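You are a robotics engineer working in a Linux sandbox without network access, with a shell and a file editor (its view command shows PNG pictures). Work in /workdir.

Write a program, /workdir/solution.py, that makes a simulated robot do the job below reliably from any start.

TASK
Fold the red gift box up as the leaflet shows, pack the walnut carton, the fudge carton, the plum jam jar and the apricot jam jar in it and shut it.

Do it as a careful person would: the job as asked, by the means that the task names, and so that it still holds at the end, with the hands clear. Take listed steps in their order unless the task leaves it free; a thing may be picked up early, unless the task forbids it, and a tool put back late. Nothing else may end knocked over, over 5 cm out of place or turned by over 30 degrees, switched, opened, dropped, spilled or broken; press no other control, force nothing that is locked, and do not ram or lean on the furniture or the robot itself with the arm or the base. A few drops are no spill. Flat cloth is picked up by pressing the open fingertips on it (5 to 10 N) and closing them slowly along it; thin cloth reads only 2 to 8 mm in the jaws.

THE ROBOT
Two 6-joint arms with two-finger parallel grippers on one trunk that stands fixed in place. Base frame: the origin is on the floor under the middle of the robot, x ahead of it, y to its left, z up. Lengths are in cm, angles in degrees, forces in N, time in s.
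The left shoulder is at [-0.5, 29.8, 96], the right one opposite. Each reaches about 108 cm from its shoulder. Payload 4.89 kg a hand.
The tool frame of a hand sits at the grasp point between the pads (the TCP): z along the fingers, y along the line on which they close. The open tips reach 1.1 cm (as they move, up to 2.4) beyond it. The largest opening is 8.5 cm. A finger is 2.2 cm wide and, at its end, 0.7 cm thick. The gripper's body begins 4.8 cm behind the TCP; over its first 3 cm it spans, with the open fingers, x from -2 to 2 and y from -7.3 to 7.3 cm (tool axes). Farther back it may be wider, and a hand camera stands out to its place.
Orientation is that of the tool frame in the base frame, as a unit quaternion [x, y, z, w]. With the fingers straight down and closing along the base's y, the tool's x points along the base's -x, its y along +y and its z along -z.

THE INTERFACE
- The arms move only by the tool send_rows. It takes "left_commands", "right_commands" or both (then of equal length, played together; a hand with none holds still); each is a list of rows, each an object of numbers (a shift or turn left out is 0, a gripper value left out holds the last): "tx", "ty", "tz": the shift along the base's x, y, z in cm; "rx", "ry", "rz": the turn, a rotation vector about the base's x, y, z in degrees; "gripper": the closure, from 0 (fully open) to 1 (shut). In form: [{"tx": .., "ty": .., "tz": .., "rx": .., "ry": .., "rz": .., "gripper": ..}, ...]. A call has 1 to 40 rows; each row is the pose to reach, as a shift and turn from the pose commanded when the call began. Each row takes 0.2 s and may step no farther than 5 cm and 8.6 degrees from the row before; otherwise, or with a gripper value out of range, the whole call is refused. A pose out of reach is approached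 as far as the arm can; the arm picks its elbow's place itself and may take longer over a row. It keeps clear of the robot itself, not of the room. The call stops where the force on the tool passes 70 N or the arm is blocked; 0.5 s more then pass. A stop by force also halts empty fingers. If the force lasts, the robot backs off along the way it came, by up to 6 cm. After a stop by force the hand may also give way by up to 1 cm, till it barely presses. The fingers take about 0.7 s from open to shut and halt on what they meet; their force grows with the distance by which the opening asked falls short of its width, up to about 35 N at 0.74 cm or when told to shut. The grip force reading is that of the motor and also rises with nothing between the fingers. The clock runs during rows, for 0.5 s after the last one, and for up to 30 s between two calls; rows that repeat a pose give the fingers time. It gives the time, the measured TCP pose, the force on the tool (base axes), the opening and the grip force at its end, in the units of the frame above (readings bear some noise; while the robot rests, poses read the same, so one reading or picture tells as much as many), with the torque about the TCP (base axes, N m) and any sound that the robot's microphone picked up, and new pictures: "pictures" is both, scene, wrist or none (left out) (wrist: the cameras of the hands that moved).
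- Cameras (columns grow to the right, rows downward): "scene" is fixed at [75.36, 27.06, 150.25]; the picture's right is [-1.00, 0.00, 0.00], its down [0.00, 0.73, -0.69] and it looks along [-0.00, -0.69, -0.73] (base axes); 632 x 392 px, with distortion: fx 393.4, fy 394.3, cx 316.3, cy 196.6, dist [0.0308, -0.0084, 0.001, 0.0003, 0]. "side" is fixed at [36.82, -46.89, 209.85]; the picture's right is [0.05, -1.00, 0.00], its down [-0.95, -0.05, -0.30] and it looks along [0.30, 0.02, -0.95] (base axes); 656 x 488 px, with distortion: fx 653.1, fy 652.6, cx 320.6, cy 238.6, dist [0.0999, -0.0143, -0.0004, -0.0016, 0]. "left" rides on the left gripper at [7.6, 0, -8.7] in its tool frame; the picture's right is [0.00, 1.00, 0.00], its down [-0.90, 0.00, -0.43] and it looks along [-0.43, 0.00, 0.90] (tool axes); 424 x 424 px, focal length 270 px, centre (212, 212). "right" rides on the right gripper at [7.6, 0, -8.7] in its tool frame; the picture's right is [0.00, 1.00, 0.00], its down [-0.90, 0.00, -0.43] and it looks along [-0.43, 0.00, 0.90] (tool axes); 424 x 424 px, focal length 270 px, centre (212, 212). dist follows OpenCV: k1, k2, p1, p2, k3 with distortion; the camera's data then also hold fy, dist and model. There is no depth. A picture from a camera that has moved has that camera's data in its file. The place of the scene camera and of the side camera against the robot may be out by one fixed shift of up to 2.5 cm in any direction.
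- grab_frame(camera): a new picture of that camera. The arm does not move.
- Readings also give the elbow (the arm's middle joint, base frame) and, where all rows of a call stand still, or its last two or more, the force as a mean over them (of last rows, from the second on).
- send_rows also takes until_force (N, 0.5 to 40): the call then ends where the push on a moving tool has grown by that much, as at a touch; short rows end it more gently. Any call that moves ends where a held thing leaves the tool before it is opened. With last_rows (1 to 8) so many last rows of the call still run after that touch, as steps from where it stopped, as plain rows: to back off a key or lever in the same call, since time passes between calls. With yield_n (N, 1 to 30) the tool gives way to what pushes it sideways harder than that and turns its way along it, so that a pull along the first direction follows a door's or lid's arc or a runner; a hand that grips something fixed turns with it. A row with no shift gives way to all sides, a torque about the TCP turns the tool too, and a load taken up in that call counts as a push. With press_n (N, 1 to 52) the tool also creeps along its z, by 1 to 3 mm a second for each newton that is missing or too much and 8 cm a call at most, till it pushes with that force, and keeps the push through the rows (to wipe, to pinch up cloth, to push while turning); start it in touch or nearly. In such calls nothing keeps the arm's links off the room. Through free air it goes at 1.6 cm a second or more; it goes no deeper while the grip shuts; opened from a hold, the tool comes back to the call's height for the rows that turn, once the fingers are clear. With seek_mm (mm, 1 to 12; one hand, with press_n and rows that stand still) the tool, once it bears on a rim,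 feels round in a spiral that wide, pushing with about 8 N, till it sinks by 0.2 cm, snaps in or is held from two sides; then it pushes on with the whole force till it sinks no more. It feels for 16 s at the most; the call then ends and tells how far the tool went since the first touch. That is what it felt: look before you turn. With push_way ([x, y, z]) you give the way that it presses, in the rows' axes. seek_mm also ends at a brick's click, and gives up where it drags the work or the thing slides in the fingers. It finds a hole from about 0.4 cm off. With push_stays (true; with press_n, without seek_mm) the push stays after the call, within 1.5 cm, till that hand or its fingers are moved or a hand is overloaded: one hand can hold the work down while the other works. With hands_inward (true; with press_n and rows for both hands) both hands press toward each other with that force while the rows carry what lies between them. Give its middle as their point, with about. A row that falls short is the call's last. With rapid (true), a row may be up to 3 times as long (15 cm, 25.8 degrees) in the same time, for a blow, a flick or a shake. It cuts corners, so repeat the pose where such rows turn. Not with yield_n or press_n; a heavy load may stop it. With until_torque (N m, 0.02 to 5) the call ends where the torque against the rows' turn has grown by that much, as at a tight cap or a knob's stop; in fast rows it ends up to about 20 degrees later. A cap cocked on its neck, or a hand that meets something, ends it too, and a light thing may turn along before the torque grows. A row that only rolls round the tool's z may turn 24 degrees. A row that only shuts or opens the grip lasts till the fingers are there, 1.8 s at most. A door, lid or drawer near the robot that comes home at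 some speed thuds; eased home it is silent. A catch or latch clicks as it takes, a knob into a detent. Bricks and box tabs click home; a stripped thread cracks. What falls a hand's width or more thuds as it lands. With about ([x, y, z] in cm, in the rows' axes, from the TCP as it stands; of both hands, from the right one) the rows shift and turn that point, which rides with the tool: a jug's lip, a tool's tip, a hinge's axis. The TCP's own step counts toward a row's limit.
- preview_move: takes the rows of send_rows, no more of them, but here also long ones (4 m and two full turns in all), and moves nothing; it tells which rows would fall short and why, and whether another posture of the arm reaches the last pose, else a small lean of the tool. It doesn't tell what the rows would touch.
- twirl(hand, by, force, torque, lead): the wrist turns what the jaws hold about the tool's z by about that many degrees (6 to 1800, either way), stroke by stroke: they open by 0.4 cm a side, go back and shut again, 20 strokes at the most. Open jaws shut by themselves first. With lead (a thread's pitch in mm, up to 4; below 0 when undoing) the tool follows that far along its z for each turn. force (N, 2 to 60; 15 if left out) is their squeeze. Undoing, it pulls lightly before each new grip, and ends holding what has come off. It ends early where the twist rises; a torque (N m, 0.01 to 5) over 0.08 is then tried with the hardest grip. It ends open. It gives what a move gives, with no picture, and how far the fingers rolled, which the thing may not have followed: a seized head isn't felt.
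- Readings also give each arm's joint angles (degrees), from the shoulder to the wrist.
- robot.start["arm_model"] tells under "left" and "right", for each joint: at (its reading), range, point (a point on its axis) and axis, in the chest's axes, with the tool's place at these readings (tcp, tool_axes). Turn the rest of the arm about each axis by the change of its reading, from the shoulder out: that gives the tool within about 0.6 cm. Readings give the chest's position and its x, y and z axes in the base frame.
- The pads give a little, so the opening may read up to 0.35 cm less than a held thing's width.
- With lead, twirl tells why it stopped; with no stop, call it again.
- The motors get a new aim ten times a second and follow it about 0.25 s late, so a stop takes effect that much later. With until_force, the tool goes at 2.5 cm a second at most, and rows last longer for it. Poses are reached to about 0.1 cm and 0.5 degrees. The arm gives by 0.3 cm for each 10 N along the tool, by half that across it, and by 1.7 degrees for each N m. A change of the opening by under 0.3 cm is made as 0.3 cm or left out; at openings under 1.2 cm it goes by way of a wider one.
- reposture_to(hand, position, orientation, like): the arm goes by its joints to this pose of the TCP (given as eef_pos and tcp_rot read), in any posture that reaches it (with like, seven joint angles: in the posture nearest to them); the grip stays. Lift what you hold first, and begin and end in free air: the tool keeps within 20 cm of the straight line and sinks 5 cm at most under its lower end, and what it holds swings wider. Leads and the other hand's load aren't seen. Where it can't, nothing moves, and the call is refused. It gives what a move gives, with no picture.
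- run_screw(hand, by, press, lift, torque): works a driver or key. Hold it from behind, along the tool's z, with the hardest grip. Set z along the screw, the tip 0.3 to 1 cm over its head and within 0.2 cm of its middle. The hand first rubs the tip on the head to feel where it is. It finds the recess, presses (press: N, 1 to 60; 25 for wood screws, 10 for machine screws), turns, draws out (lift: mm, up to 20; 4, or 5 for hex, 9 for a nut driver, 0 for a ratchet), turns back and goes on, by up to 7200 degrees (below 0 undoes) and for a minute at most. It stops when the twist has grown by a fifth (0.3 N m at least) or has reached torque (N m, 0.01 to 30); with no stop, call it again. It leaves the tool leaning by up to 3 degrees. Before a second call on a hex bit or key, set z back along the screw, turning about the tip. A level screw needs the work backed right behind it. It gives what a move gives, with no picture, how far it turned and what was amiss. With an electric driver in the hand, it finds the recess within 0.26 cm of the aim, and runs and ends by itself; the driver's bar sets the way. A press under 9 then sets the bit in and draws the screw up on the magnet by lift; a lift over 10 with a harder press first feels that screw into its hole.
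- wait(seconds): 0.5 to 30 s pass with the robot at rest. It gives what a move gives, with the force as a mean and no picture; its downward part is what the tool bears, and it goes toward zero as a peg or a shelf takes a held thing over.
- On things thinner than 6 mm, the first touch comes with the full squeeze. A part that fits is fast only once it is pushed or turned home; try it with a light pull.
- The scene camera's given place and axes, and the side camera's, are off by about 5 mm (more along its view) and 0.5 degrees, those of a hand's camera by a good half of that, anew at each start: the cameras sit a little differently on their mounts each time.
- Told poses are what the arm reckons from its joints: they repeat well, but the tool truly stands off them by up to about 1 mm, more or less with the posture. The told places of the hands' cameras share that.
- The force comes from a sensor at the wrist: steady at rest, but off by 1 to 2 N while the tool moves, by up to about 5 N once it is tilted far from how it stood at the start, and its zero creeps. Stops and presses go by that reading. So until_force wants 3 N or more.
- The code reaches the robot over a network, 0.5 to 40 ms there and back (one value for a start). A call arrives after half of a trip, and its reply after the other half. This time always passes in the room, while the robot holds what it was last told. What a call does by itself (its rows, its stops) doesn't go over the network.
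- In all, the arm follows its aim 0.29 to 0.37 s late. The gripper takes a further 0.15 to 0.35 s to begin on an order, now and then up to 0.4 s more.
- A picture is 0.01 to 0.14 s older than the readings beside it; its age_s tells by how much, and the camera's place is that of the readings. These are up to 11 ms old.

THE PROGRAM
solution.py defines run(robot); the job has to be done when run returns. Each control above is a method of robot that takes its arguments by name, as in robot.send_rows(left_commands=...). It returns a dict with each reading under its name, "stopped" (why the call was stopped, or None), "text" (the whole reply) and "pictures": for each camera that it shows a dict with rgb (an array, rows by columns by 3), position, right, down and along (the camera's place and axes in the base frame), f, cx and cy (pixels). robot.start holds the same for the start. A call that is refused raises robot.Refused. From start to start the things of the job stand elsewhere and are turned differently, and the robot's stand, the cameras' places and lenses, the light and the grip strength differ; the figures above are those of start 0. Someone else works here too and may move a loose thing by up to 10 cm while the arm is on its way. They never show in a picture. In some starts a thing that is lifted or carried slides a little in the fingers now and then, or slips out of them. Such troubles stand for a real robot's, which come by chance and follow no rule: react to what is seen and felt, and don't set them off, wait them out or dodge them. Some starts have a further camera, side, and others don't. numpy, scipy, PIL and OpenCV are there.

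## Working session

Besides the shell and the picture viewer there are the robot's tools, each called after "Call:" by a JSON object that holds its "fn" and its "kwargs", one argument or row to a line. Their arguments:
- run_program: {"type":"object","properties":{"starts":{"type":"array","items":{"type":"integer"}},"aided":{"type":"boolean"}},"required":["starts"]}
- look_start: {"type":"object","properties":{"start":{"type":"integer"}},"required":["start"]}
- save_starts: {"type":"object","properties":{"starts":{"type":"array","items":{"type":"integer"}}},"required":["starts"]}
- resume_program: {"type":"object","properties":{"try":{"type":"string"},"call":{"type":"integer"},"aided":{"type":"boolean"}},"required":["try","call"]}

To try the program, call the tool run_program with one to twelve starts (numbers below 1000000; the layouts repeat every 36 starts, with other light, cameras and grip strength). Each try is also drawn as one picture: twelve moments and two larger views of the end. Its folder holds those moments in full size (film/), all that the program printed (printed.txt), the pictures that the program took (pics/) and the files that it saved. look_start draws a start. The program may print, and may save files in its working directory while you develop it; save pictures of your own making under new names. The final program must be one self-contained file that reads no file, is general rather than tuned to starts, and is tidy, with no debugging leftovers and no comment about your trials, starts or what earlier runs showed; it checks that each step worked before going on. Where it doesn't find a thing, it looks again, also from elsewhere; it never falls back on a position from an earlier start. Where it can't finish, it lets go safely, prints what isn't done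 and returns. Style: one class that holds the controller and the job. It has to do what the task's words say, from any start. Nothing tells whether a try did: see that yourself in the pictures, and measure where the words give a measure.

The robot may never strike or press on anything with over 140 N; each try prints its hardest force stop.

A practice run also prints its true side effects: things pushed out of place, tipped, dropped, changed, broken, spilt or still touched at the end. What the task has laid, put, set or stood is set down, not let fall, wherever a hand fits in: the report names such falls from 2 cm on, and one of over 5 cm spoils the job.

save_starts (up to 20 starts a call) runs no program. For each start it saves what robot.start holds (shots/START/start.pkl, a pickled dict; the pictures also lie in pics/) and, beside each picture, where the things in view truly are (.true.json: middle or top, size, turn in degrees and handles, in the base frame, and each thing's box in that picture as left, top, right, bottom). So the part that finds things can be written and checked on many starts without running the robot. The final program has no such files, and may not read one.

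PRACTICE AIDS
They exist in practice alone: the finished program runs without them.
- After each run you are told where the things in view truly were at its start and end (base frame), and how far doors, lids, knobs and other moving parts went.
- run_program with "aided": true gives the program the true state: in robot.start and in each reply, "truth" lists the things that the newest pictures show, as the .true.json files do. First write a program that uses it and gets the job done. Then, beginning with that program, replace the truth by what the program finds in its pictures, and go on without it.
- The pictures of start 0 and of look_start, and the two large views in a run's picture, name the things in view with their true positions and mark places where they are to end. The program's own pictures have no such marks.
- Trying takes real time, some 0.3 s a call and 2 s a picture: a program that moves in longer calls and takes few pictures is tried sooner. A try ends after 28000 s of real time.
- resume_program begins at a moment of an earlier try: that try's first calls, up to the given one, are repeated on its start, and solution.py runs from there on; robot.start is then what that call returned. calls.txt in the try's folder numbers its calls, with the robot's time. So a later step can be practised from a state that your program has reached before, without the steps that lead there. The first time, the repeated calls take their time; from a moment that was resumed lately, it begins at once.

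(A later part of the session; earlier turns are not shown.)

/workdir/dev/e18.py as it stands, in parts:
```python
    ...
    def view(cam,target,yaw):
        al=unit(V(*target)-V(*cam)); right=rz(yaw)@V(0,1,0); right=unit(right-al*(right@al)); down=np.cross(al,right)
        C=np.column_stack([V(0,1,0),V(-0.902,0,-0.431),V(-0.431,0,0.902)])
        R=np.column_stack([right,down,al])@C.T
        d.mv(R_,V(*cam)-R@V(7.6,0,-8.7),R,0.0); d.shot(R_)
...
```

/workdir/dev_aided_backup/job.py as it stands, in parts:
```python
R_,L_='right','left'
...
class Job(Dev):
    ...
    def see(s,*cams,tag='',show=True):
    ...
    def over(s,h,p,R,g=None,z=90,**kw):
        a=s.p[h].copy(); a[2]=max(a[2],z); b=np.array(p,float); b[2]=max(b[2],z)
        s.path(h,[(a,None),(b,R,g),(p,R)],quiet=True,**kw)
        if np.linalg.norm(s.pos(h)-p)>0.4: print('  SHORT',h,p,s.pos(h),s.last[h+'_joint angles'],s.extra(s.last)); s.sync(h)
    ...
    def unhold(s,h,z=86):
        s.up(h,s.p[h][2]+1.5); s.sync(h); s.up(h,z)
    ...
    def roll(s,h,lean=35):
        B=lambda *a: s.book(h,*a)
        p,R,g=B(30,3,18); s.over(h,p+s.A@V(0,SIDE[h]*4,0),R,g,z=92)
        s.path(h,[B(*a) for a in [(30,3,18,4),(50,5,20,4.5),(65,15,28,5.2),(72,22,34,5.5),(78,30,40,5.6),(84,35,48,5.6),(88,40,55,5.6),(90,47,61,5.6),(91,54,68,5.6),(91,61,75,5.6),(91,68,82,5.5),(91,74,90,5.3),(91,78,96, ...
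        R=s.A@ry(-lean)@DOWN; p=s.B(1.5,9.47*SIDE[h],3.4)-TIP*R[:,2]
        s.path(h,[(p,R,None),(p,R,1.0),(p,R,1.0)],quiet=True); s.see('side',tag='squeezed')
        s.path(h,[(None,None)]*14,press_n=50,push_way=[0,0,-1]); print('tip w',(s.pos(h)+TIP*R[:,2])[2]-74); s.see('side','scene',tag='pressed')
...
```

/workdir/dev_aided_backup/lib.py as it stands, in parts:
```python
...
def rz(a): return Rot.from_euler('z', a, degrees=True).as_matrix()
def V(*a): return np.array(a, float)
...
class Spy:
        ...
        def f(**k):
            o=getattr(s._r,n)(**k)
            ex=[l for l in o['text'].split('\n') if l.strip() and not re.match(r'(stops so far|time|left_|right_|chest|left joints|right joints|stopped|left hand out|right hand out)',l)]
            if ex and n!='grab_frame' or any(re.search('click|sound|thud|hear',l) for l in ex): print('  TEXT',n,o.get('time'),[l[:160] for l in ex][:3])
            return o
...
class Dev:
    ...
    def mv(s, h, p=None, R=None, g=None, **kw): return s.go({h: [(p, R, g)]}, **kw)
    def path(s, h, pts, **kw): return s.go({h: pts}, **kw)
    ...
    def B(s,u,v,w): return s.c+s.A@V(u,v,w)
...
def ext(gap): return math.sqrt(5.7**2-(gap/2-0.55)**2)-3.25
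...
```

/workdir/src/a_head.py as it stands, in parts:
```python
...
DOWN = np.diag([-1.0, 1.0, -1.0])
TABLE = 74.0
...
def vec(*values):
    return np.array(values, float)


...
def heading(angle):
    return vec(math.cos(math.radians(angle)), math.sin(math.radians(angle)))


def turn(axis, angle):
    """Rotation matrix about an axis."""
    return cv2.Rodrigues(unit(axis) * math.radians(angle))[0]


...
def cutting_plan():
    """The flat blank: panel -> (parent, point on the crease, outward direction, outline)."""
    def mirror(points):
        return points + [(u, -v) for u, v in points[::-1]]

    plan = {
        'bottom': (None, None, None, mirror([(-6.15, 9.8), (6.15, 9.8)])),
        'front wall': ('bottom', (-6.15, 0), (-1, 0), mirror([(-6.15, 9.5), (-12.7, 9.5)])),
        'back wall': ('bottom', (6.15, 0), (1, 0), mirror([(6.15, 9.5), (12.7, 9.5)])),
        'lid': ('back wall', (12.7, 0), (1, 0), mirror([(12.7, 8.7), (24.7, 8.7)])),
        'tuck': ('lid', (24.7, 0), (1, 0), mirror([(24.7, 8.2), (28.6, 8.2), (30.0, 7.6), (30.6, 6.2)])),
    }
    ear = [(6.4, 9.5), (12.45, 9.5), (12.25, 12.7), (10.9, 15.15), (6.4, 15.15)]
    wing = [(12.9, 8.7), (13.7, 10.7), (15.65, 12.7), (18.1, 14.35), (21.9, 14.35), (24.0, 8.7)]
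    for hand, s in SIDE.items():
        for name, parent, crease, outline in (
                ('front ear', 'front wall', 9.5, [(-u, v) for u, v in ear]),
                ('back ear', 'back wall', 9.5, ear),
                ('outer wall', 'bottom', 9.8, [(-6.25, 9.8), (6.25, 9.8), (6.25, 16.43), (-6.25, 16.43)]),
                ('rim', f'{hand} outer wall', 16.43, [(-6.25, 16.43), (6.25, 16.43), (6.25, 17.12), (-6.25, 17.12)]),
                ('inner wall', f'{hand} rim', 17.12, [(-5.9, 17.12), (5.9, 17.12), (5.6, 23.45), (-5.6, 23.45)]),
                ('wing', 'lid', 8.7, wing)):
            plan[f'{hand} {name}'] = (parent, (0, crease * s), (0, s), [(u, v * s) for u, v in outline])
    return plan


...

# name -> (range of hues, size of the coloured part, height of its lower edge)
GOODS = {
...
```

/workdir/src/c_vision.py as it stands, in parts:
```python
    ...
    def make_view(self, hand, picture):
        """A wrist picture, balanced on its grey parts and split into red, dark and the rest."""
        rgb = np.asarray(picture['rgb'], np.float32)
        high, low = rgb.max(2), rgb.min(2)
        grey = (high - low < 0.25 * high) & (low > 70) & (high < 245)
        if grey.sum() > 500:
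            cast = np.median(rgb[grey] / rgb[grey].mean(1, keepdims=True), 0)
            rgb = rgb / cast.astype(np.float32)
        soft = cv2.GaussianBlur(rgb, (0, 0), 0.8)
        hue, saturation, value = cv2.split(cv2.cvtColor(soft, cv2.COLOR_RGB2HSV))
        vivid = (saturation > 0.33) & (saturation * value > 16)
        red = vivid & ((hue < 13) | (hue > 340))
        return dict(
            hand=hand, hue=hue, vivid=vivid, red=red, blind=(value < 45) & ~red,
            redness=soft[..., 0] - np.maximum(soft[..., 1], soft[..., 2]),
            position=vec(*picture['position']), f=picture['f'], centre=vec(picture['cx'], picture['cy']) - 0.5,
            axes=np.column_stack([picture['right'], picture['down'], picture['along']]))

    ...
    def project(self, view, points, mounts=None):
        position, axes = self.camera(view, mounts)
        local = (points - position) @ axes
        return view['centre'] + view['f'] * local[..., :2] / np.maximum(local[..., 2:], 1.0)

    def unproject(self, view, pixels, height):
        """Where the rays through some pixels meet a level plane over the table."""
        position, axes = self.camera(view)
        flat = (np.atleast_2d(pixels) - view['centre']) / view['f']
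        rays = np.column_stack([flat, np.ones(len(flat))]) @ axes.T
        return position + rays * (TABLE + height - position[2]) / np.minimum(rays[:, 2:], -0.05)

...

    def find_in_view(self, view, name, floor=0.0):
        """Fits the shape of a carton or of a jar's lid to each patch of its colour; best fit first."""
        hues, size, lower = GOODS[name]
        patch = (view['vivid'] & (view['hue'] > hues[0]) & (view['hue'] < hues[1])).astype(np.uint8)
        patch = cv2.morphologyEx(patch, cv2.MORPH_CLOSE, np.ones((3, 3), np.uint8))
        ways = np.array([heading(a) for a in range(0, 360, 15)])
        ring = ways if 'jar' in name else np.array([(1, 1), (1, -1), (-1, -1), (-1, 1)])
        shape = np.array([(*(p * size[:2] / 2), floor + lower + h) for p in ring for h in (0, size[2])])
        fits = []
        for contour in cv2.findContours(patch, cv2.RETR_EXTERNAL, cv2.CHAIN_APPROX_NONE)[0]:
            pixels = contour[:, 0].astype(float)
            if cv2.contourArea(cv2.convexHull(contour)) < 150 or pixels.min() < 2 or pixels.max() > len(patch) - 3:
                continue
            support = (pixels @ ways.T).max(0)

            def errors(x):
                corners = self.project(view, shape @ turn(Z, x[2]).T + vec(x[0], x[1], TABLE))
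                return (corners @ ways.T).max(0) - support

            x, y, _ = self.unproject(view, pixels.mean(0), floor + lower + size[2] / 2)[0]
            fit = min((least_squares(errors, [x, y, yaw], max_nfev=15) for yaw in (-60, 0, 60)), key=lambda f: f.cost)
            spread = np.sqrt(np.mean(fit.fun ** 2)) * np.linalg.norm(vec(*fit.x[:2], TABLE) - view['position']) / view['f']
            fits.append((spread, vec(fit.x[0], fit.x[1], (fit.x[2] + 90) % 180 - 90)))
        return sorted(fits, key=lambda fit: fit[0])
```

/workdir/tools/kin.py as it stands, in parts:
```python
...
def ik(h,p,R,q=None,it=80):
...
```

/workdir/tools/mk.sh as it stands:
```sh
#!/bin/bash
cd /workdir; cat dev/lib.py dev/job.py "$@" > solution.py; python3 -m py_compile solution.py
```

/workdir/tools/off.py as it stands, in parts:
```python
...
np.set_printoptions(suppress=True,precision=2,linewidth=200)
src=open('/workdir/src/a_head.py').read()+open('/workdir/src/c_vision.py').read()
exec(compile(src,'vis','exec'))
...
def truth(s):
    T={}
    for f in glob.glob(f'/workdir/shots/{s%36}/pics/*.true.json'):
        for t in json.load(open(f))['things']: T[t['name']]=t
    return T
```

View /workdir/view/a.png

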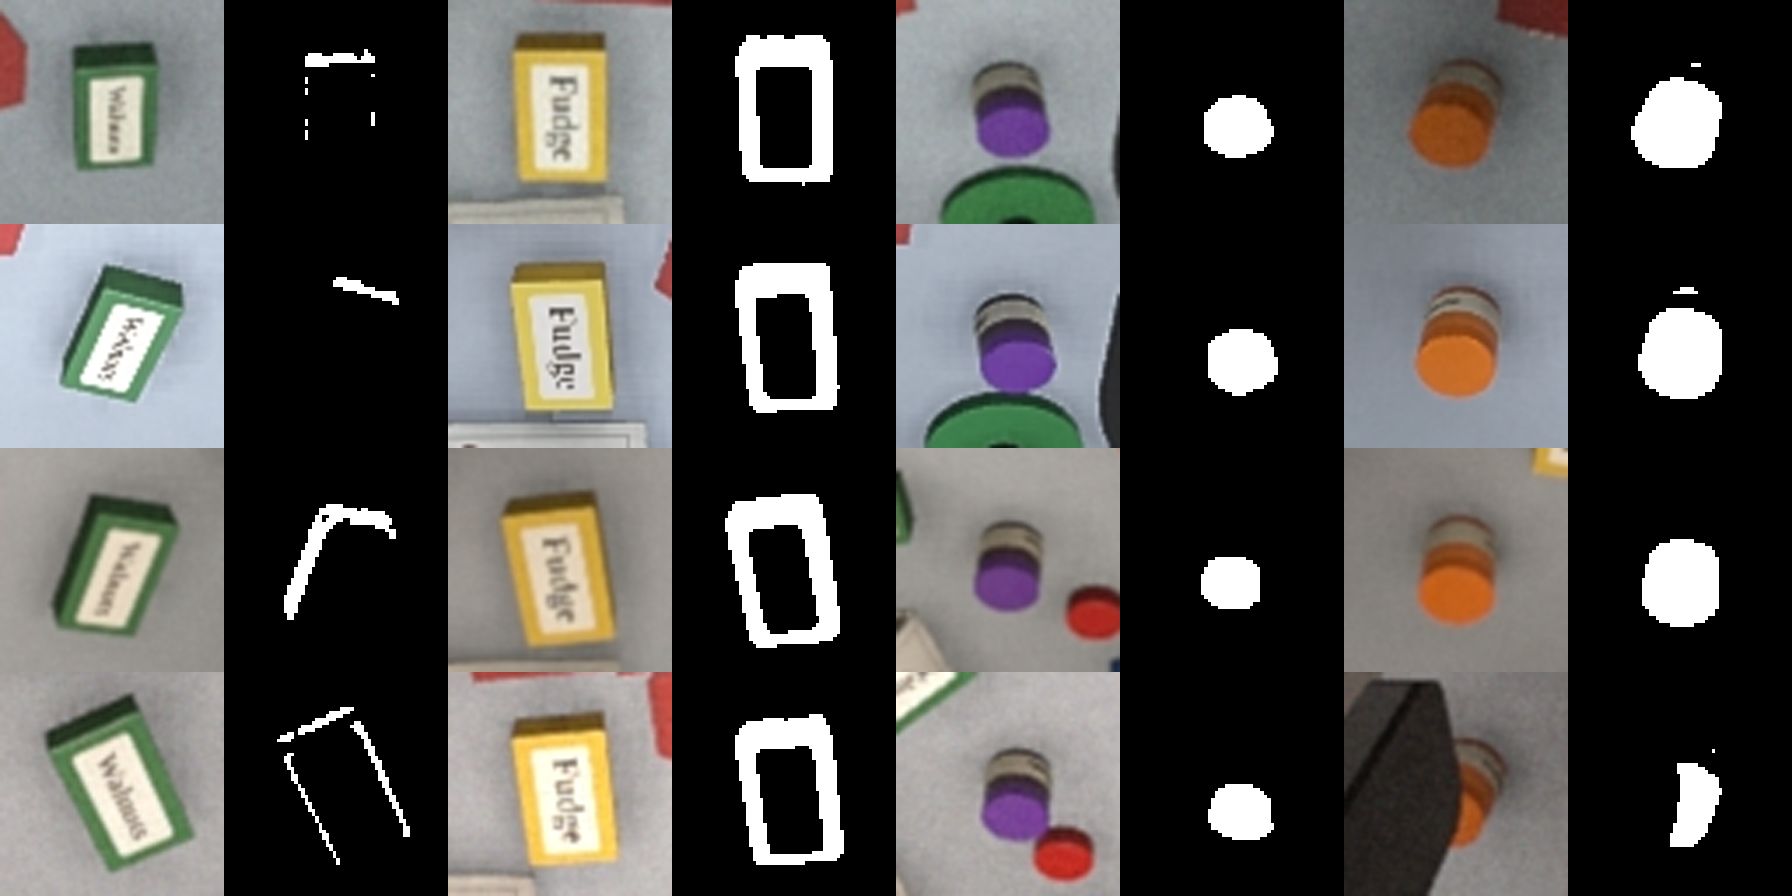

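```bash
cd /workdir && python3 - <<'E'
import re
p='src/a_head.py'; s=open(p).read()
s=s[:s.index('# name -> (range')]+'''# name -> (range of hues, least saturation, size, height at which the colour begins)
GOODS = {
    'walnut carton': ((90, 170), 0.2, (7.5, 4.5, 2.2), 0.0),
    'fudge carton': ((35, 65), 0.36, (7.5, 4.5, 2.2), 0.0),
    'plum jam jar': ((250, 305), 0.28, (4.2, 4.2, 4.1), 3.1),
    'apricot jam jar': ((13, 35), 0.5, (4.2, 4.2, 4.1), 2.4),
}


class GiftBoxPacker:
'''
s=s.replace("[(-5.9, 17.12), (5.9, 17.12), (5.6, 23.45), (-5.6, 23.45)]","[(-5.8, 17.12), (5.8, 17.12), (5.55, 23.45), (-5.55, 23.45)]")
open(p,'w').write(s)
p='src/c_vision.py'; s=open(p).read()
s=s.replace('''        vivid = (saturation > 0.33) & (saturation * value > 16)
        red = vivid & ((hue < 13) | (hue > 340))
''','''        saturation[saturation * value < 12] = 0
        red = (saturation > 0.33) & ((hue < 13) | (hue > 340))
''').replace("hue=hue, vivid=vivid,","hue=hue, saturation=saturation,")
s=s[:s.index('    def find_in_view')]+'''    def find_in_view(self, view, name, floor=0.0):
        """Fits a carton's or jar's shape to each patch of its colour: [(misfit, (x, y, yaw))], best first."""
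        hues, least, size, lower = GOODS[name]
        patch = ((view['saturation'] > least) & (view['hue'] > hues[0]) & (view['hue'] < hues[1])).astype(np.uint8)
        patch = cv2.morphologyEx(patch, cv2.MORPH_OPEN, np.ones((2, 2), np.uint8), anchor=(0, 0))
        patch = cv2.morphologyEx(np.roll(patch, (1, 1), (0, 1)), cv2.MORPH_CLOSE, np.ones((3, 3), np.uint8))
        ways = np.array([heading(a) for a in range(0, 360, 15)])
        ring = ways if 'jar' in name else np.array([(1, 1), (1, -1), (-1, -1), (-1, 1)])
        shape = np.array([(*(p * size[:2] / 2), floor + h) for p in ring for h in (lower, size[2])])
        fits = []
        for contour in cv2.findContours(patch, cv2.RETR_EXTERNAL, cv2.CHAIN_APPROX_NONE)[0]:
            pixels = contour[:, 0].astype(float)
            if cv2.contourArea(cv2.convexHull(contour)) < 150 or pixels.min() < 2 or pixels.max() > len(patch) - 3:
                continue
            support = (pixels @ ways.T).max(0)

            def errors(x):
                corners = self.project(view, shape @ turn(Z, x[2]).T + vec(x[0], x[1], TABLE))
                return np.append((corners @ ways.T).max(0) + x[3] - support, 2 * x[3])

            x, y, _ = self.unproject(view, pixels.mean(0), floor + (lower + size[2]) / 2)[0]
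            fit = min((least_squares(errors, [x, y, yaw, 0], max_nfev=15) for yaw in (-60, 0, 60)), key=lambda f: f.cost)
            x, y, yaw, _ = fit.x
            misfit = np.sqrt(np.mean(fit.fun ** 2)) * np.linalg.norm(vec(x, y, TABLE) - view['position']) / view['f']
            fits.append((misfit, vec(x, y, (yaw + 90) % 180 - 90 if 'carton' in name else 0)))
        return sorted(fits, key=lambda fit: fit[0])
'''
s=s.replace('''        patch = cv2.morphologyEx(patch, cv2.MORPH_OPEN, np.ones((2, 2), np.uint8), anchor=(0, 0))
        patch = cv2.morphologyEx(np.roll(patch, (1, 1), (0, 1)), cv2.MORPH_CLOSE, np.ones((3, 3), np.uint8))
''','''        patch = cv2.medianBlur(cv2.morphologyEx(patch, cv2.MORPH_CLOSE, np.ones((3, 3), np.uint8)), 3)
''')
open(p,'w').write(s)
E
cd tools && python3 t1.py | head -30
```

```text
3 [ 79.9  -30.89  -0.45] [80.0, -30.9, 74.1] -1.0 896 0.071 [-0.04  0.21  0.   -0.08  0.12 -0.09] 0.3 0.5s
    walnut - 0.36[-29.6   23.02  15.41](0.52) 0.22[-0.13  0.02 -1.26](0.59) - -
    fudge  0.14[ 0.02 -0.06  1.73] 0.92[-12.39  92.27  -0.19] - 0.16[ 0.02 -0.1  -0.15] 0.12[-0.04  0.    0.4 ]
    plum j - 0.09[-0.12 -0.27] 0.07[-0.1  -0.12] - -
    aprico 0.06[-0.01 -0.  ] - - 0.07[0.05 0.13] -
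19 [ 72.56 -30.64 -17.89] [72.6, -30.6, 74.1] -18.0 723 0.058 [-0.06  0.02  0.44 -0.   -0.13 -0.38] 0.4 0.6s
    walnut 0.47[-0.2   0.28 12.29] 0.38[-30.59  29.37  37.51](0.45) 0.20[-0.19  0.17 -1.44](0.67) - 0.29[ 0.02 -0.33  5.01]
    fudge  0.13[-0.06 -0.05  0.87] 0.98[-12.77  95.01  -1.92] - 0.16[ 0.01 -0.1   0.44] 0.15[-0.12  0.   -0.79]
    plum j - 0.11[ 0.04 -0.1 ] 0.07[-0.12  0.13] - -
    aprico 0.06[-0.19  0.05] - - 0.08[-0.1   0.17] -
27 [ 73.53 -31.15  19.92] [73.6, -31.2, 74.1] 20.0 824 0.063 [ 0.21 -0.38 -0.06  0.18  0.05 -0.  ] 0.5 0.6s
    walnut - 0.25[-0.15  0.21  0.82](0.38) 0.17[-0.14  0.04 -0.94](0.54) - 0.20[-0.1   0.02  0.31]
    fudge  0.17[-0.11  0.03 -0.43] 1.02[-9.77 98.86 21.7 ] - 0.15[-0.14 -0.03 -1.09] 0.13[-0.16  0.12 -0.09]
    plum j - 0.10[-0.24 -0.13] 0.08[-0.16 -0.07] - -
    aprico 0.07[-0.11  0.12] - - 0.09[-0.07  0.25] -
44 [ 73.94 -27.16   3.72] [73.9, -27.1, 74.1] 4.0 805 0.064 [-0.04 -0.09  0.24  0.08  0.21  0.18] 0.4 0.6s
    walnut - 0.36[-23.25  16.11  28.68](0.48) 0.21[ 0.14 -0.   -1.45](0.58) - 0.23[ 0.08 -0.    1.07]
    fudge  0.14[ 0.18 -0.08  0.3 ] 0.93[-11.5   93.72  -6.77] - 0.17[ 0.12 -0.17  0.03] 0.13[ 0.11 -0.13 -0.8 ]
    plum j - 0.11[-0.05 -0.29] 0.07[-0.08 -0.15] - -
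    aprico 0.07[-0.06  0.07] - - 0.09[0.04 0.18] -
52 [ 76.31 -33.76   2.07] [76.3, -33.9, 74.1] 2.0 874 0.065 [-0.23  0.03 -0.25 -0.08 -0.02 -0.06] 0.3 0.5s
    walnut - 0.20[ 0.08  0.21 -0.43](0.37) 0.18[ 0.07  0.18 -0.23](0.59) - 0.17[0.03 0.15 0.28]
    fudge  0.14[0.02 0.09 0.49] 1.01[-10.96  94.06  11.41] - 0.15[-0.03  0.15  0.1 ] 0.11[0.   0.19 0.26]
    plum j - 0.09[ 0.06 -0.13] 0.08[ 0.06 -0.02] - -
    aprico 0.07[-0.19  0.21] - - 0.07[-0.11  0.46] -
85 [ 77.17 -33.33   8.78] [77.2, -33.4, 74.1] 9.0 869 0.07 [-0.1  -0.09  0.78 -0.04 -0.09 -0.03] 0.4 0.6s
    walnut - 0.21[-0.12  0.11 -0.9 ](0.37) 0.21[0.03 0.04 0.39](0.62) - 0.19[-0.07  0.04 -1.07]
    fudge  0.15[0.13 0.04 0.29] 0.98[-13.18  90.87  -5.89] - 0.14[ 0.05  0.02 -0.25] 0.13[ 0.1   0.06 -0.18]
    plum j - 0.10[-0.21 -0.04] 0.07[-0.12  0.01] - -
    aprico 0.07[ 0.06 -0.04] - - 0.51[1.06 0.47] -
```

```bash
cd /workdir
cat > dev/e19.py <<'E'
def run(robot):
    d=Job(robot); d.see()
    h=R_
    for force,g,shift,yaw in ((8,0.0,(-2,3),-3),(20,0.0,(-2,3),-3),(8,0.5,(-2,3),0)):
        gap=8.5 if g==0 else 4.3
        d.over(h,d.B(2,0,0.27+ext(gap)+0.5),d.A@DOWN,g,z=80)
        d.path(h,[(None,None)]*7,press_n=force,push_way=[0,0,-1]); p=d.p[h].copy()
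        d.mv(h,p+V(*shift,0),rz(yaw)@d.R[h],step=0.5,press_n=force,push_way=[0,0,-1])
        d.unhold(h,80); d.see(tag=f'{force} {g}')
E
tools/mk.sh dev/e19.py
```

```text
(no output)
```

Call:
{"fn": "run_program", "kwargs": {
  "starts": [3],
  "aided": true
}}

```text
start 3: the program ran to its end; ended at 26 s after 20 calls; force stops 0; side effects: none; picture: runs/036_start3/film.png
truly, at the start (base frame, cm): red gift box middle [80.0, -30.9, 74.1], turned -91.0 degrees; walnut carton middle [101.9, -11.8, 75.1], turned -87.0 degrees; red gift box inside top [80.4, -30.9, 74.3], turned -91.0 degrees; fudge carton middle [91.0, -53.1, 75.1], turned -90.0 degrees; plum jam jar middle [70.9, -0.2, 76.0], turned -69.0 degrees; apricot jam jar middle [73.4, -59.3, 76.0], turned -103.0 degrees; jar lid middle [72.5, 12.0, 75.3], turned 0.0 degrees; airlock cap middle [83.5, 8.5, 74.8], turned 0.0 degrees; red gift box left inner wall middle [80.2, -10.5, 74.1], turned to 0.0 degrees (shut 90.0, open 0.0); airlock float middle [83.5, 15.5, 75.7], turned 0.0 degrees; red gift box right front ear middle [70.6, -43.0, 74.1], turned to -0.0 degrees (shut 90.0, open 0.0); red gift box left front ear middle [70.8, -18.5, 74.1], turned to -0.0 degrees (shut 90.0, open 0.0); red gift box left wall top middle [80.1, -14.1, 74.1], turned to 0.0 degrees (shut 90.0, open 0.0); sauerkraut jar middle [77.5, 27.0, 80.2], turned -90.0 degrees; red gift box front wall middle [70.6, -30.8, 74.1], turned to 0.0 degrees (shut 90.0, open 0.0); red gift box left outer wall middle [80.1, -17.7, 74.1], turned to 0.0 degrees (shut 90.0, open 0.0)
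truly, at the end (base frame, cm): red gift box middle [75.7, -26.0, 74.1], turned -95.0 degrees; walnut carton middle [101.9, -11.4, 75.1], turned -92.0 degrees; red gift box inside top [76.1, -26.1, 74.3], turned -95.0 degrees; fudge carton middle [91.0, -53.1, 75.1], turned -90.0 degrees; plum jam jar middle [70.9, -0.2, 76.0], turned -69.0 degrees; apricot jam jar middle [73.4, -59.3, 76.0], turned -103.0 degrees; red gift box back wall middle [85.2, -26.9, 74.1], turned to -0.0 degrees (shut 90.0, open 0.0); red gift box front wall middle [66.3, -25.2, 74.2], turned to 0.3 degrees (shut 90.0, open 0.0); red gift box left outer wall middle [76.9, -12.9, 74.2], turned to 0.0 degrees (shut 90.0, open 0.0); red gift box left back ear middle [86.1, -14.6, 74.2], turned to 0.3 degrees (shut 90.0, open 0.0); red gift box right outer wall middle [74.6, -39.1, 74.2], turned to 0.1 degrees (shut 90.0, open 0.0); red gift box left front ear middle [67.5, -13.0, 74.2], turned to 0.2 degrees (shut 90.0, open 0.0); red gift box left wall top middle [77.2, -9.3, 74.2], turned to -0.0 degrees (shut 90.0, open 0.0); red gift box right back ear middle [83.9, -39.0, 74.2], turned to 0.5 degrees (shut 90.0, open 0.0); red gift box right front ear middle [65.4, -37.4, 74.2], turned to 0.0 degrees (shut 90.0, open 0.0); red gift box lid middle [94.4, -27.7, 74.2], turned to 0.0 degrees (shut 90.0, open 0.0)
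truly, parts that move: red gift box left inner wall turns from 90 (shut) to 0 (open) degrees: 0 at the start, 0 to 0 on the way, 0 at the end; red gift box right front ear turns from 90 (shut) to 0 (open) degrees: -0 at the start, -0 to -0 on the way, 0 at the end; red gift box left front ear turns from 90 (shut) to 0 (open) degrees: -0 at the start, -0 to 0.2 on the way, 0.2 at the end; red gift box left wall top turns from 90 (shut) to 0 (open) degrees: 0 at the start, 0 to 0 on the way, -0 at the end; red gift box front wall turns from 90 (shut) to 0 (open) degrees: 0 at the start, 0 to 0.3 on the way, 0.3 at the end; red gift box left outer wall turns from 90 (shut) to 0 (open) degrees: 0 at the start, 0 to 0.1 on the way, 0 at the end; red gift box back wall turns from 90 (shut) to 0 (open) degrees: -0 at the start, -0 to -0 on the way, -0 at the end; red gift box right outer wall turns from 90 (shut) to 0 (open) degrees: 0 at the start, 0 to 0.6 on the way, 0.1 at the end
 SEE  #1 ([80.0, -30.9, 74.1], -1.0, 0) 
#3 t=5.5 r: p=[ 81.99 -30.92  75.38] err=[0. 0. 0.] F=[-2.5 -0.2  7.5] gap=8.55  
#4 t=7.8 r: p=[ 80.14 -28.09  75.35] err=[0. 0. 0.] F=[ 2.  -2.3  8.1] gap=8.6  
 SEE 8 0.0 #7 ([78.5, -29.1, 74.1], -2.0, 0) 
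#9 t=13.0 r: p=[ 80.51 -29.16  75.34] err=[0. 0. 0.] F=[-5.2  0.9 19.9] gap=8.55  
#10 t=15.2 r: p=[ 78.81 -26.37  75.22] err=[0. 0. 0.] F=[ 3.  -5.8 19.9] gap=8.72  
  ( stopped in row 1 (right hand): the held thing left the tool; the commanded pose is now the measured one )
 SEE 20 0.0 #14 ([77.0, -27.4, 74.1], -4.0, 0) 
#16 t=21.8 r: p=[ 79.06 -27.53  76.51] err=[0. 0. 0.] F=[-2.5 -0.1  7.4] gap=4.25  
#17 t=24.0 r: p=[ 77.13 -24.6   76.52] err=[0. 0. 0.] F=[ 1.7 -2.3  7.6] gap=4.28  
 SEE 8 0.5 #20 ([75.7, -26.0, 74.1], -5.0, 0)
```

```bash
cd /workdir/tools && cat > t3.py <<'E'
from off import *
import kin
for s in range(36):
    T=truth(s); b=T['red gift box']; c=vec(*b['centre'][:2],74); A=turn(Z,b['yaw']+90); out=[]
    for u,v,tilt,az in ((3,3.5,45,0),(3,6,45,0),(3,6,50,15),(3,6,35,0)):
        R=A@turn(Z,az)@turn(X,-tilt)@turn(Z,-90)@DOWN; p=c+A@vec(u,v,0.27)-2.24*R[:,2]+Z*1.1*np.sin(np.radians(tilt))
        q,e=kin.ik('left',p,R); q2,e2=kin.ik('left',p+Z*10,R); out.append(f'{q[2]:5.0f}/{q2[2]:3.0f}'+('!' if max(e,e2)>.1 else ' '))
    print(s,c[:2],b['yaw']+90,*out,' '.join(f"{n[:3]}({T[n]['centre'][0]:.0f},{T[n]['centre'][1]:.0f},{(T[n]['yaw']+180)%180-90:.0f})" if n in T else '?' for n in GOODS))
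E
python3 t3.py
```

```text
0 [ 74.7 -34.1] 7.0    34/ 36     42/ 43     51/ 54     35/ 34  wal(88,-10,27) fud(89,-54,-4) plu(70,-5,25) apr(82,-64,18)
1 [ 78.1 -35.3] -3.0     2/  2!     2/  2!    26/ 30      2/  2! wal(91,-12,6) fud(92,-55,-26) plu(79,-1,-31) apr(71,-61,28)
2 [ 78.1 -29.1] -5.0    14/ 14     24/ 25     42/ 44     13/  6  wal(92,-6,1) fud(87,-54,28) plu(64,-2,-4) apr(70,-60,-17)
3 [ 80.  -30.9] -1.0     2/  2!    14/ 15     35/ 38      2/  2! wal(102,-12,3) fud(91,-53,0) plu(71,-0,21) apr(73,-59,-13)
4 [ 73.2 -34.9] -6.0    15/ 16     26/ 27     42/ 44     15/ 10  wal(86,-5,3) fud(89,-59,6) plu(82,2,14) apr(68,-61,-7)
5 [ 78.5 -32.7] 6.0    20/ 22     31/ 32     43/ 46     21/ 19  wal(94,-10,-29) fud(92,-55,0) plu(68,-5,17) apr(77,-61,-21)
6 [ 73.1 -28.2] 6.0    52/ 53     58/ 58     65/ 67     53/ 52  wal(94,-4,-21) fud(87,-55,-5) plu(82,-1,33) apr(68,-58,32)
7 [ 76.2 -26.4] -4.0    36/ 36     41/ 42     54/ 56     36/ 34  wal(97,-8,21) fud(87,-54,-16) plu(86,-0,-29) apr(78,-59,-8)
8 [ 73.9 -27.1] 4.0    51/ 52     56/ 56     64/ 66     51/ 50  wal(96,-5,-10) fud(90,-55,7) plu(87,1,16) apr(85,-65,24)
9 [ 77.2 -29.9] -3.0    22/ 23     30/ 31     45/ 47     21/ 18  wal(96,-11,-26) fud(88,-59,-30) plu(72,-2,19) apr(74,-60,-24)
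10 [ 73.5 -31. ] 2.0    41/ 42     47/ 48     57/ 59     42/ 40  wal(84,-6,-20) fud(92,-51,26) plu(72,1,-19) apr(88,-60,0)
11 [ 78.7 -35.4] 4.0     2/  2!    14/ 16     33/ 37      2/  2! wal(96,-15,11) fud(90,-54,0) plu(67,-0,26) apr(78,-63,2)
12 [ 77.8 -29.9] 3.0    30/ 31     37/ 38     49/ 51     30/ 28  wal(92,-9,-19) fud(90,-56,-20) plu(67,-2,16) apr(68,-59,38)
13 [ 77.2 -33.4] 9.0    29/ 31     38/ 39     48/ 50     30/ 29  wal(88,-9,28) fud(92,-51,6) plu(84,1,23) apr(66,-61,28)
14 [ 76.6 -29. ] -11.0     2/  2!    17/ 16     40/ 42      2/  2! wal(95,-5,8) fud(85,-53,-32) plu(67,-2,14) apr(74,-59,-1)
15 [ 73.  -33.5] 9.0    43/ 45     50/ 51     58/ 60     44/ 43  wal(94,-7,-15) fud(86,-58,32) plu(89,0,-1) apr(66,-56,23)
16 [ 76.3 -33.9] 2.0    20/ 21     30/ 31     43/ 46     20/ 18  wal(93,-9,-4) fud(90,-55,-10) plu(71,-0,12) apr(85,-62,0)
17 [ 74.4 -32.1] 10.0    44/ 45     50/ 52     58/ 60     44/ 44  wal(98,-8,2) fud(90,-58,-21) plu(84,-1,17) apr(65,-51,-2)
18 [ 72.4 -31.4] 12.0    52/ 53     58/ 59     65/ 67     53/ 52  wal(85,-4,1) fud(89,-48,24) plu(66,0,19) apr(81,-61,-38)
19 [ 72.6 -30.6] -18.0     2/  2!    15/ 12     40/ 41      2/  2! wal(103,-18,-19) fud(92,-56,2) plu(70,1,-26) apr(81,-60,-39)
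20 [ 78.1 -25.3] -6.0    28/ 28     34/ 33     49/ 50     27/ 24  wal(97,-6,-5) fud(87,-59,26) plu(65,-10,24) apr(67,-54,21)
21 [ 73.3 -30.6] 11.0    51/ 52     57/ 58     64/ 66     52/ 51  wal(87,-7,19) fud(92,-52,11) plu(82,2,-27) apr(68,-56,16)
22 [ 79.2 -33.7] -3.0     2/  2!     2/  2!    27/ 30      2/  2! wal(98,-12,24) fud(90,-54,22) plu(71,1,-37) apr(68,-59,12)
23 [ 74.9 -33.4] 1.0    28/ 29     36/ 37     48/ 50     28/ 26  wal(90,-7,34) fud(90,-54,-31) plu(73,-2,-22) apr(83,-65,-14)
24 [ 74.3 -27.7] 8.0    52/ 53     57/ 58     65/ 67     52/ 51  wal(98,-8,-13) fud(84,-58,21) plu(80,1,24) apr(68,-57,18)
25 [ 78.5 -27.5] -5.0    19/ 20     28/ 28     44/ 46     19/ 14  wal(93,-8,-20) fud(89,-57,-16) plu(90,2,-37) apr(75,-65,20)
26 [ 75.4 -27.5] -6.0    34/ 34     39/ 39     52/ 54     33/ 31  wal(87,-2,-24) fud(85,-58,-34) plu(69,-4,-28) apr(70,-64,-20)
27 [ 73.6 -31.2] 20.0    55/ 56     61/ 63     66/ 68     56/ 55  wal(91,-8,-10) fud(88,-59,-21) plu(76,-1,-30) apr(77,-65,-29)
28 [ 73.5 -28.6] -9.0    33/ 33     38/ 38     52/ 54     33/ 30  wal(95,-6,-20) fud(83,-52,10) plu(66,-5,17) apr(76,-64,-7)
29 [ 74.9 -29.9] -5.0    30/ 30     36/ 36     50/ 52     30/ 27  wal(88,-6,19) fud(90,-51,-1) plu(67,-6,1) apr(74,-59,8)
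30 [ 75.3 -29.3] 5.0    43/ 44     49/ 50     58/ 60     43/ 42  wal(87,-3,-2) fud(89,-56,6) plu(66,-0,16) apr(66,-60,12)
31 [ 78.8 -30.1] 4.0    26/ 27     35/ 35     47/ 49     26/ 24  wal(99,-9,-19) fud(82,-59,-4) plu(68,-1,3) apr(66,-61,10)
32 [ 77.8 -34.7] -8.0     2/  2!     2/  2!    21/ 25      2/  2! wal(87,-6,2) fud(91,-55,-29) plu(72,1,22) apr(66,-57,-27)
33 [ 74.1 -33.9] 7.0    37/ 38     44/ 45     53/ 56     38/ 37  wal(98,-9,-15) fud(90,-58,22) plu(83,2,-14) apr(71,-61,-6)
34 [ 74.3 -34.9] 4.0    29/ 31     38/ 39     48/ 51     30/ 28  wal(92,-14,14) fud(90,-55,7) plu(68,-1,7) apr(82,-62,20)
35 [ 76.5 -30.5] -1.0    27/ 28     35/ 35     48/ 50     27/ 25  wal(93,-10,-32) fud(92,-57,11) plu(66,-12,20) apr(67,-55,15)
```

```bash
cd /workdir && grep -h -i "reach" runs/*/printed.txt | cut -c1-420 | sort | uniq | head -8; grep -h -o "STOP:.*" runs/*/printed.txt | cut -c1-110 | sed 's/[0-9]\+/N/g' | sort | uniq -c; grep -h "TEXT" runs/*/printed.txt | cut -c1-260 | sed 's/[0-9]\+/N/g' | sort | uniq -c | sort -rn | head; cat runs/034_start0/printed.txt | cut -c1-220
```

```text
  SHORT left [ 58.  15. 100.] [ 66.21 -29.21  84.94] [40.6, 80.1, 0.0, 2.3, 85.6, 86.4, -53.1] left hand out of reach, approached as far as the arm can: row 1 (row 1: joint 3 at its end (1 is at the shoulder); short by 3.4 cm and 0.0 degrees)
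  SHORT right [ 58. -55. 100.] [ 67.57 -36.83  94.29] [-8.8, 20.9, 0.0, 95.0, 115.0, 87.3, -6.3] right hand out of reach, approached as far as the arm can: row 1 (row 1: the arm would meet the other arm; short by 3.0 cm and 0.0 degrees)
  SHORT right [ 68.64 -32.55  77.17] [ 67.71 -36.81  92.3 ] [-9.6, 21.9, 0.0, 97.0, 118.5, 85.2, -7.5] right hand out of reach, approached as far as the arm can: row 8 (row 8: the arm would meet the other arm; short by 3.2 cm and 0.0 degrees)
#11 t=16.4 r: p=[ 54.58 -35.88  82.  ] err=[-4.77 -3.46 10.  ] F=[ 2.9  4.6 -1.4] gap=0.0  right hand out of reach, approached as far as the arm can: row 9 (row 9: joint 4 at its end (1 is at the shoulder); short by 0.5 cm and 2.0 degrees)
#22 t=24.5 r: p=[ 52.21 -37.92  87.97] err=[-1.99 -1.94  9.97] F=[ 2.7  4.9 -1.5] gap=0.0  right hand out of reach, approached as far as the arm can: row 2 (row 2: the arm would meet the robot's body; short by 3.2 cm and 0.0 degrees)
#26 t=535.3 l: p=[ 59.43 -12.48  84.43] err=[ 2.35 -2.89 -0.36] F=[ 0.9 -0.5 -1.6] gap=1.68 r: p=[ 61.07 -32.02  84.14] err=[ 4.47  4.94 -0.65] F=[ 3.3  5.4 -2. ] gap=1.68  right hand out of reach, approached as far as the arm can: row 2 (row 2: joint 4 at its end (1 is at the shoulder); short by 2.9 cm and 0.0 degrees)
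#8 t=427.5 r: p=[ 67.73 -36.44  92.3 ] err=[-0.91 -3.89 15.13] F=[  1.7 -41.3  23.4] gap=0.0  right hand out of reach, approached as far as the arm can: row 1 (row 1: the arm would meet the other arm; short by 3.9 cm and 1.0 degrees)
right hand out of reach, approached as far as the arm can: row 1 (row 1: the arm would meet the other arm; short by 3.9 cm and 1.0 degrees)
      1 STOP:stopped in row N (left hand): the force on the tool passed its limit at N  stops so far: N, the hardest 
      1 STOP:stopped in row N (left hand): the held thing left the tool; the commanded p 
      2 STOP:stopped in row N (right hand): the force on the tool changed by as much as 
      6 STOP:stopped in row N (right hand): the force on the tool changed by as much as  
      1 STOP:stopped in row N (right hand): the force on the tool passed its limit at N stops so far: N, the hardest 
      2 STOP:stopped in row N (right hand): the held thing left the tool; the commanded  
      6   TEXT send_rows N.N ['stops so far: N, the hardest at N N']
      4   TEXT send_rows N.N ['heard: click, click']
      1   TEXT wait N.N ['stops so far: N, the hardest at N N']
      1   TEXT send_rows N.N ['heard: thud, thud', 'stops so far: N, the hardest at N N']
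 SEE  #3 ([69.6, -23.5, 74.1], -1.0, 0) bw=90 fw=90 liw=91 lwt=88 rwt=89
#5 t=492.8 r: p=[ 75.72 -26.58 101.12] err=[0. 0. 0.] F=[-0.1 -0.2  1.8] gap=0.0 STOP:stopped in row 4 (right hand): the force on the tool changed by as much as  
top [0.02 0.03 0.02]
#6 t=495.1 r: p=[ 72.19 -26.55 100.78] err=[-0.02 -0.    0.71] F=[-0.8 -0.1 13.8] gap=0.0  
 SEE tuck begun #8 ([69.6, -23.5, 74.1], -1.0, 0) bw=90 fw=90 lwt=88 lid=8 rbe=90 riw=90 row=90 rwt=89 tf=4
#9 t=497.7 r: p=[ 68.78 -26.5   93.6 ] err=[-0.07 -0.01  0.17] F=[-0.4  1.6  2.2] gap=0.0  
 SEE tuck held #11 ([69.6, -23.5, 74.1], -1.0, 0) bw=89 fw=90 lwt=88 riw=90 row=90 rwt=89 tf=104
 SEE tuck free #14 ([69.6, -23.5, 74.1], -1.0, 0) bw=89 fw=90 lwt=88 riw=90 row=90 rwt=89 tf=61
#18 t=517.2 l: p=[ 76.01 -10.05  90.03] err=[0.03 0.04 0.02] F=[-0.3  1.8  0.3] gap=0.28 r: p=[ 75.49 -37.13  89.98] err=[-0.02 -0.01 -0.03] F=[1.2 0.9 1.2] gap=0.28  
#19 t=520.5 l: p=[ 71.1  -15.28  90.07] err=[-0.    0.05  0.06] F=[ 0.9 -0.7  0.8] gap=0.28 r: p=[ 70.83 -31.74  90.04] err=[ 0.01 -0.02  0.03] F=[ 1.3  3.4 -0.5] gap=0.32  
 SEE wings #21 ([69.6, -23.5, 74.1], -1.0, 0) liw=91 llw=96 low=90 lwt=88 riw=90 rlw=96 row=90 rwt=89 tf=61
#22 t=525.3 l: p=[ 65.75 -15.2   83.44] err=[-0.    0.04  0.07] F=[ 2.6 -1.2  2.2] gap=0.28 r: p=[ 65.48 -31.65  83.41] err=[ 0.01 -0.02  0.04] F=[ 3.8  4.6 -0.8] gap=0.32  
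 SEE lid #24 ([69.7, -23.5, 74.1], -1.0, 0) liw=91 llw=96 low=90 lwt=88 lid=46 riw=90 rlw=95 row=90 rwt=89 tf=61
#26 t=535.3 l: p=[ 59.43 -12.48  84.43] err=[ 2.35 -2.89 -0.36] F=[ 0.9 -0.5 -1.6] gap=1.68 r: p=[ 61.07 -32.02  84.14] err=[ 4.47  4.94 -0.65] F=[ 3.3  5.4 -2. ] gap=1.68  right hand out of reach, approached as far as t
 SEE wings free #28 ([69.7, -23.5, 74.1], -1.0, 0) fw=90 liw=91 llw=87 low=90 lwt=88 riw=90 rlw=87 row=90 rwt=89 tf=60
  SHORT left [63.98 -7.4  90.  ] [ 66.36 -10.29  89.57] [25.7, 41.8, 0.0, 73.7, 124.2, 71.7, -63.9] 
#32 t=543.8 l: p=[ 66.47 -12.24  82.8 ] err=[0. 0. 0.] F=[-7.3  3.4 30. ] gap=0.0  
  SHORT right [ 67.49 -26.46  90.93] [ 71.85 -21.51  90.46] [6.2, 32.4, 0.0, 83.7, 115.5, 90.3, -83.0] 
#34 t=553.9 r: p=[ 64.13 -26.38  88.29] err=[ 0.11  0.02 -0.05] F=[ 1.6 -0.7  2.3] gap=8.44  
 SEE 50 #36 ([69.8, -23.5, 74.1], -1.0, 0) fw=90 liw=91 llw=89 low=90 lwt=88 lid=48 riw=90 rlw=88 rwt=89 tf=61
#37 t=558.8 r: p=[ 65.04 -26.43  86.62] err=[-0.03 -0.01 -0.02] F=[-1.7  3.1  2.1] gap=4.24  
 SEE folded #39 ([69.8, -23.5, 74.1], -1.0, 0) fw=90 liw=91 llw=89 low=90 lwt=88 lid=54 riw=90 rlw=88 rwt=89 tf=109
#40 t=561.3 r: p=[ 64.29 -26.42  85.14] err=[-0.03 -0.02  0.01] F=[-0.6  2.8  2.4] gap=3.64  
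 SEE entered #42 ([69.8, -23.5, 74.1], -1.0, 0) fw=90 liw=91 llw=89 low=90 lwt=88 lid=66 riw=90 rlw=89 rwt=89 tf=106
#43 t=564.7 r: p=[ 62.64 -26.35  81.29] err=[ 0.08  0.02 -0.03] F=[1.8 0.9 3.2] gap=7.08  
 SEE shut #45 ([69.8, -23.5, 74.1], -1.0, 0) fw=89 liw=91 llw=89 low=90 lwt=88 lid=88 riw=90 rlw=89 rwt=89 tf=92
 SEE free #48 ([69.8, -23.5, 74.1], -1.0, 0) fw=89 liw=91 llw=89 low=90 lwt=89 lid=88 riw=90 rlw=89 rwt=89 tf=92
  SNAP 1 r None bw=91 fw=89 liw=91 llw=89 low=90 lwt=89 lid=88 rfe=90 riw=90 rlw=89 row=90 rwt=89 tf=92
```

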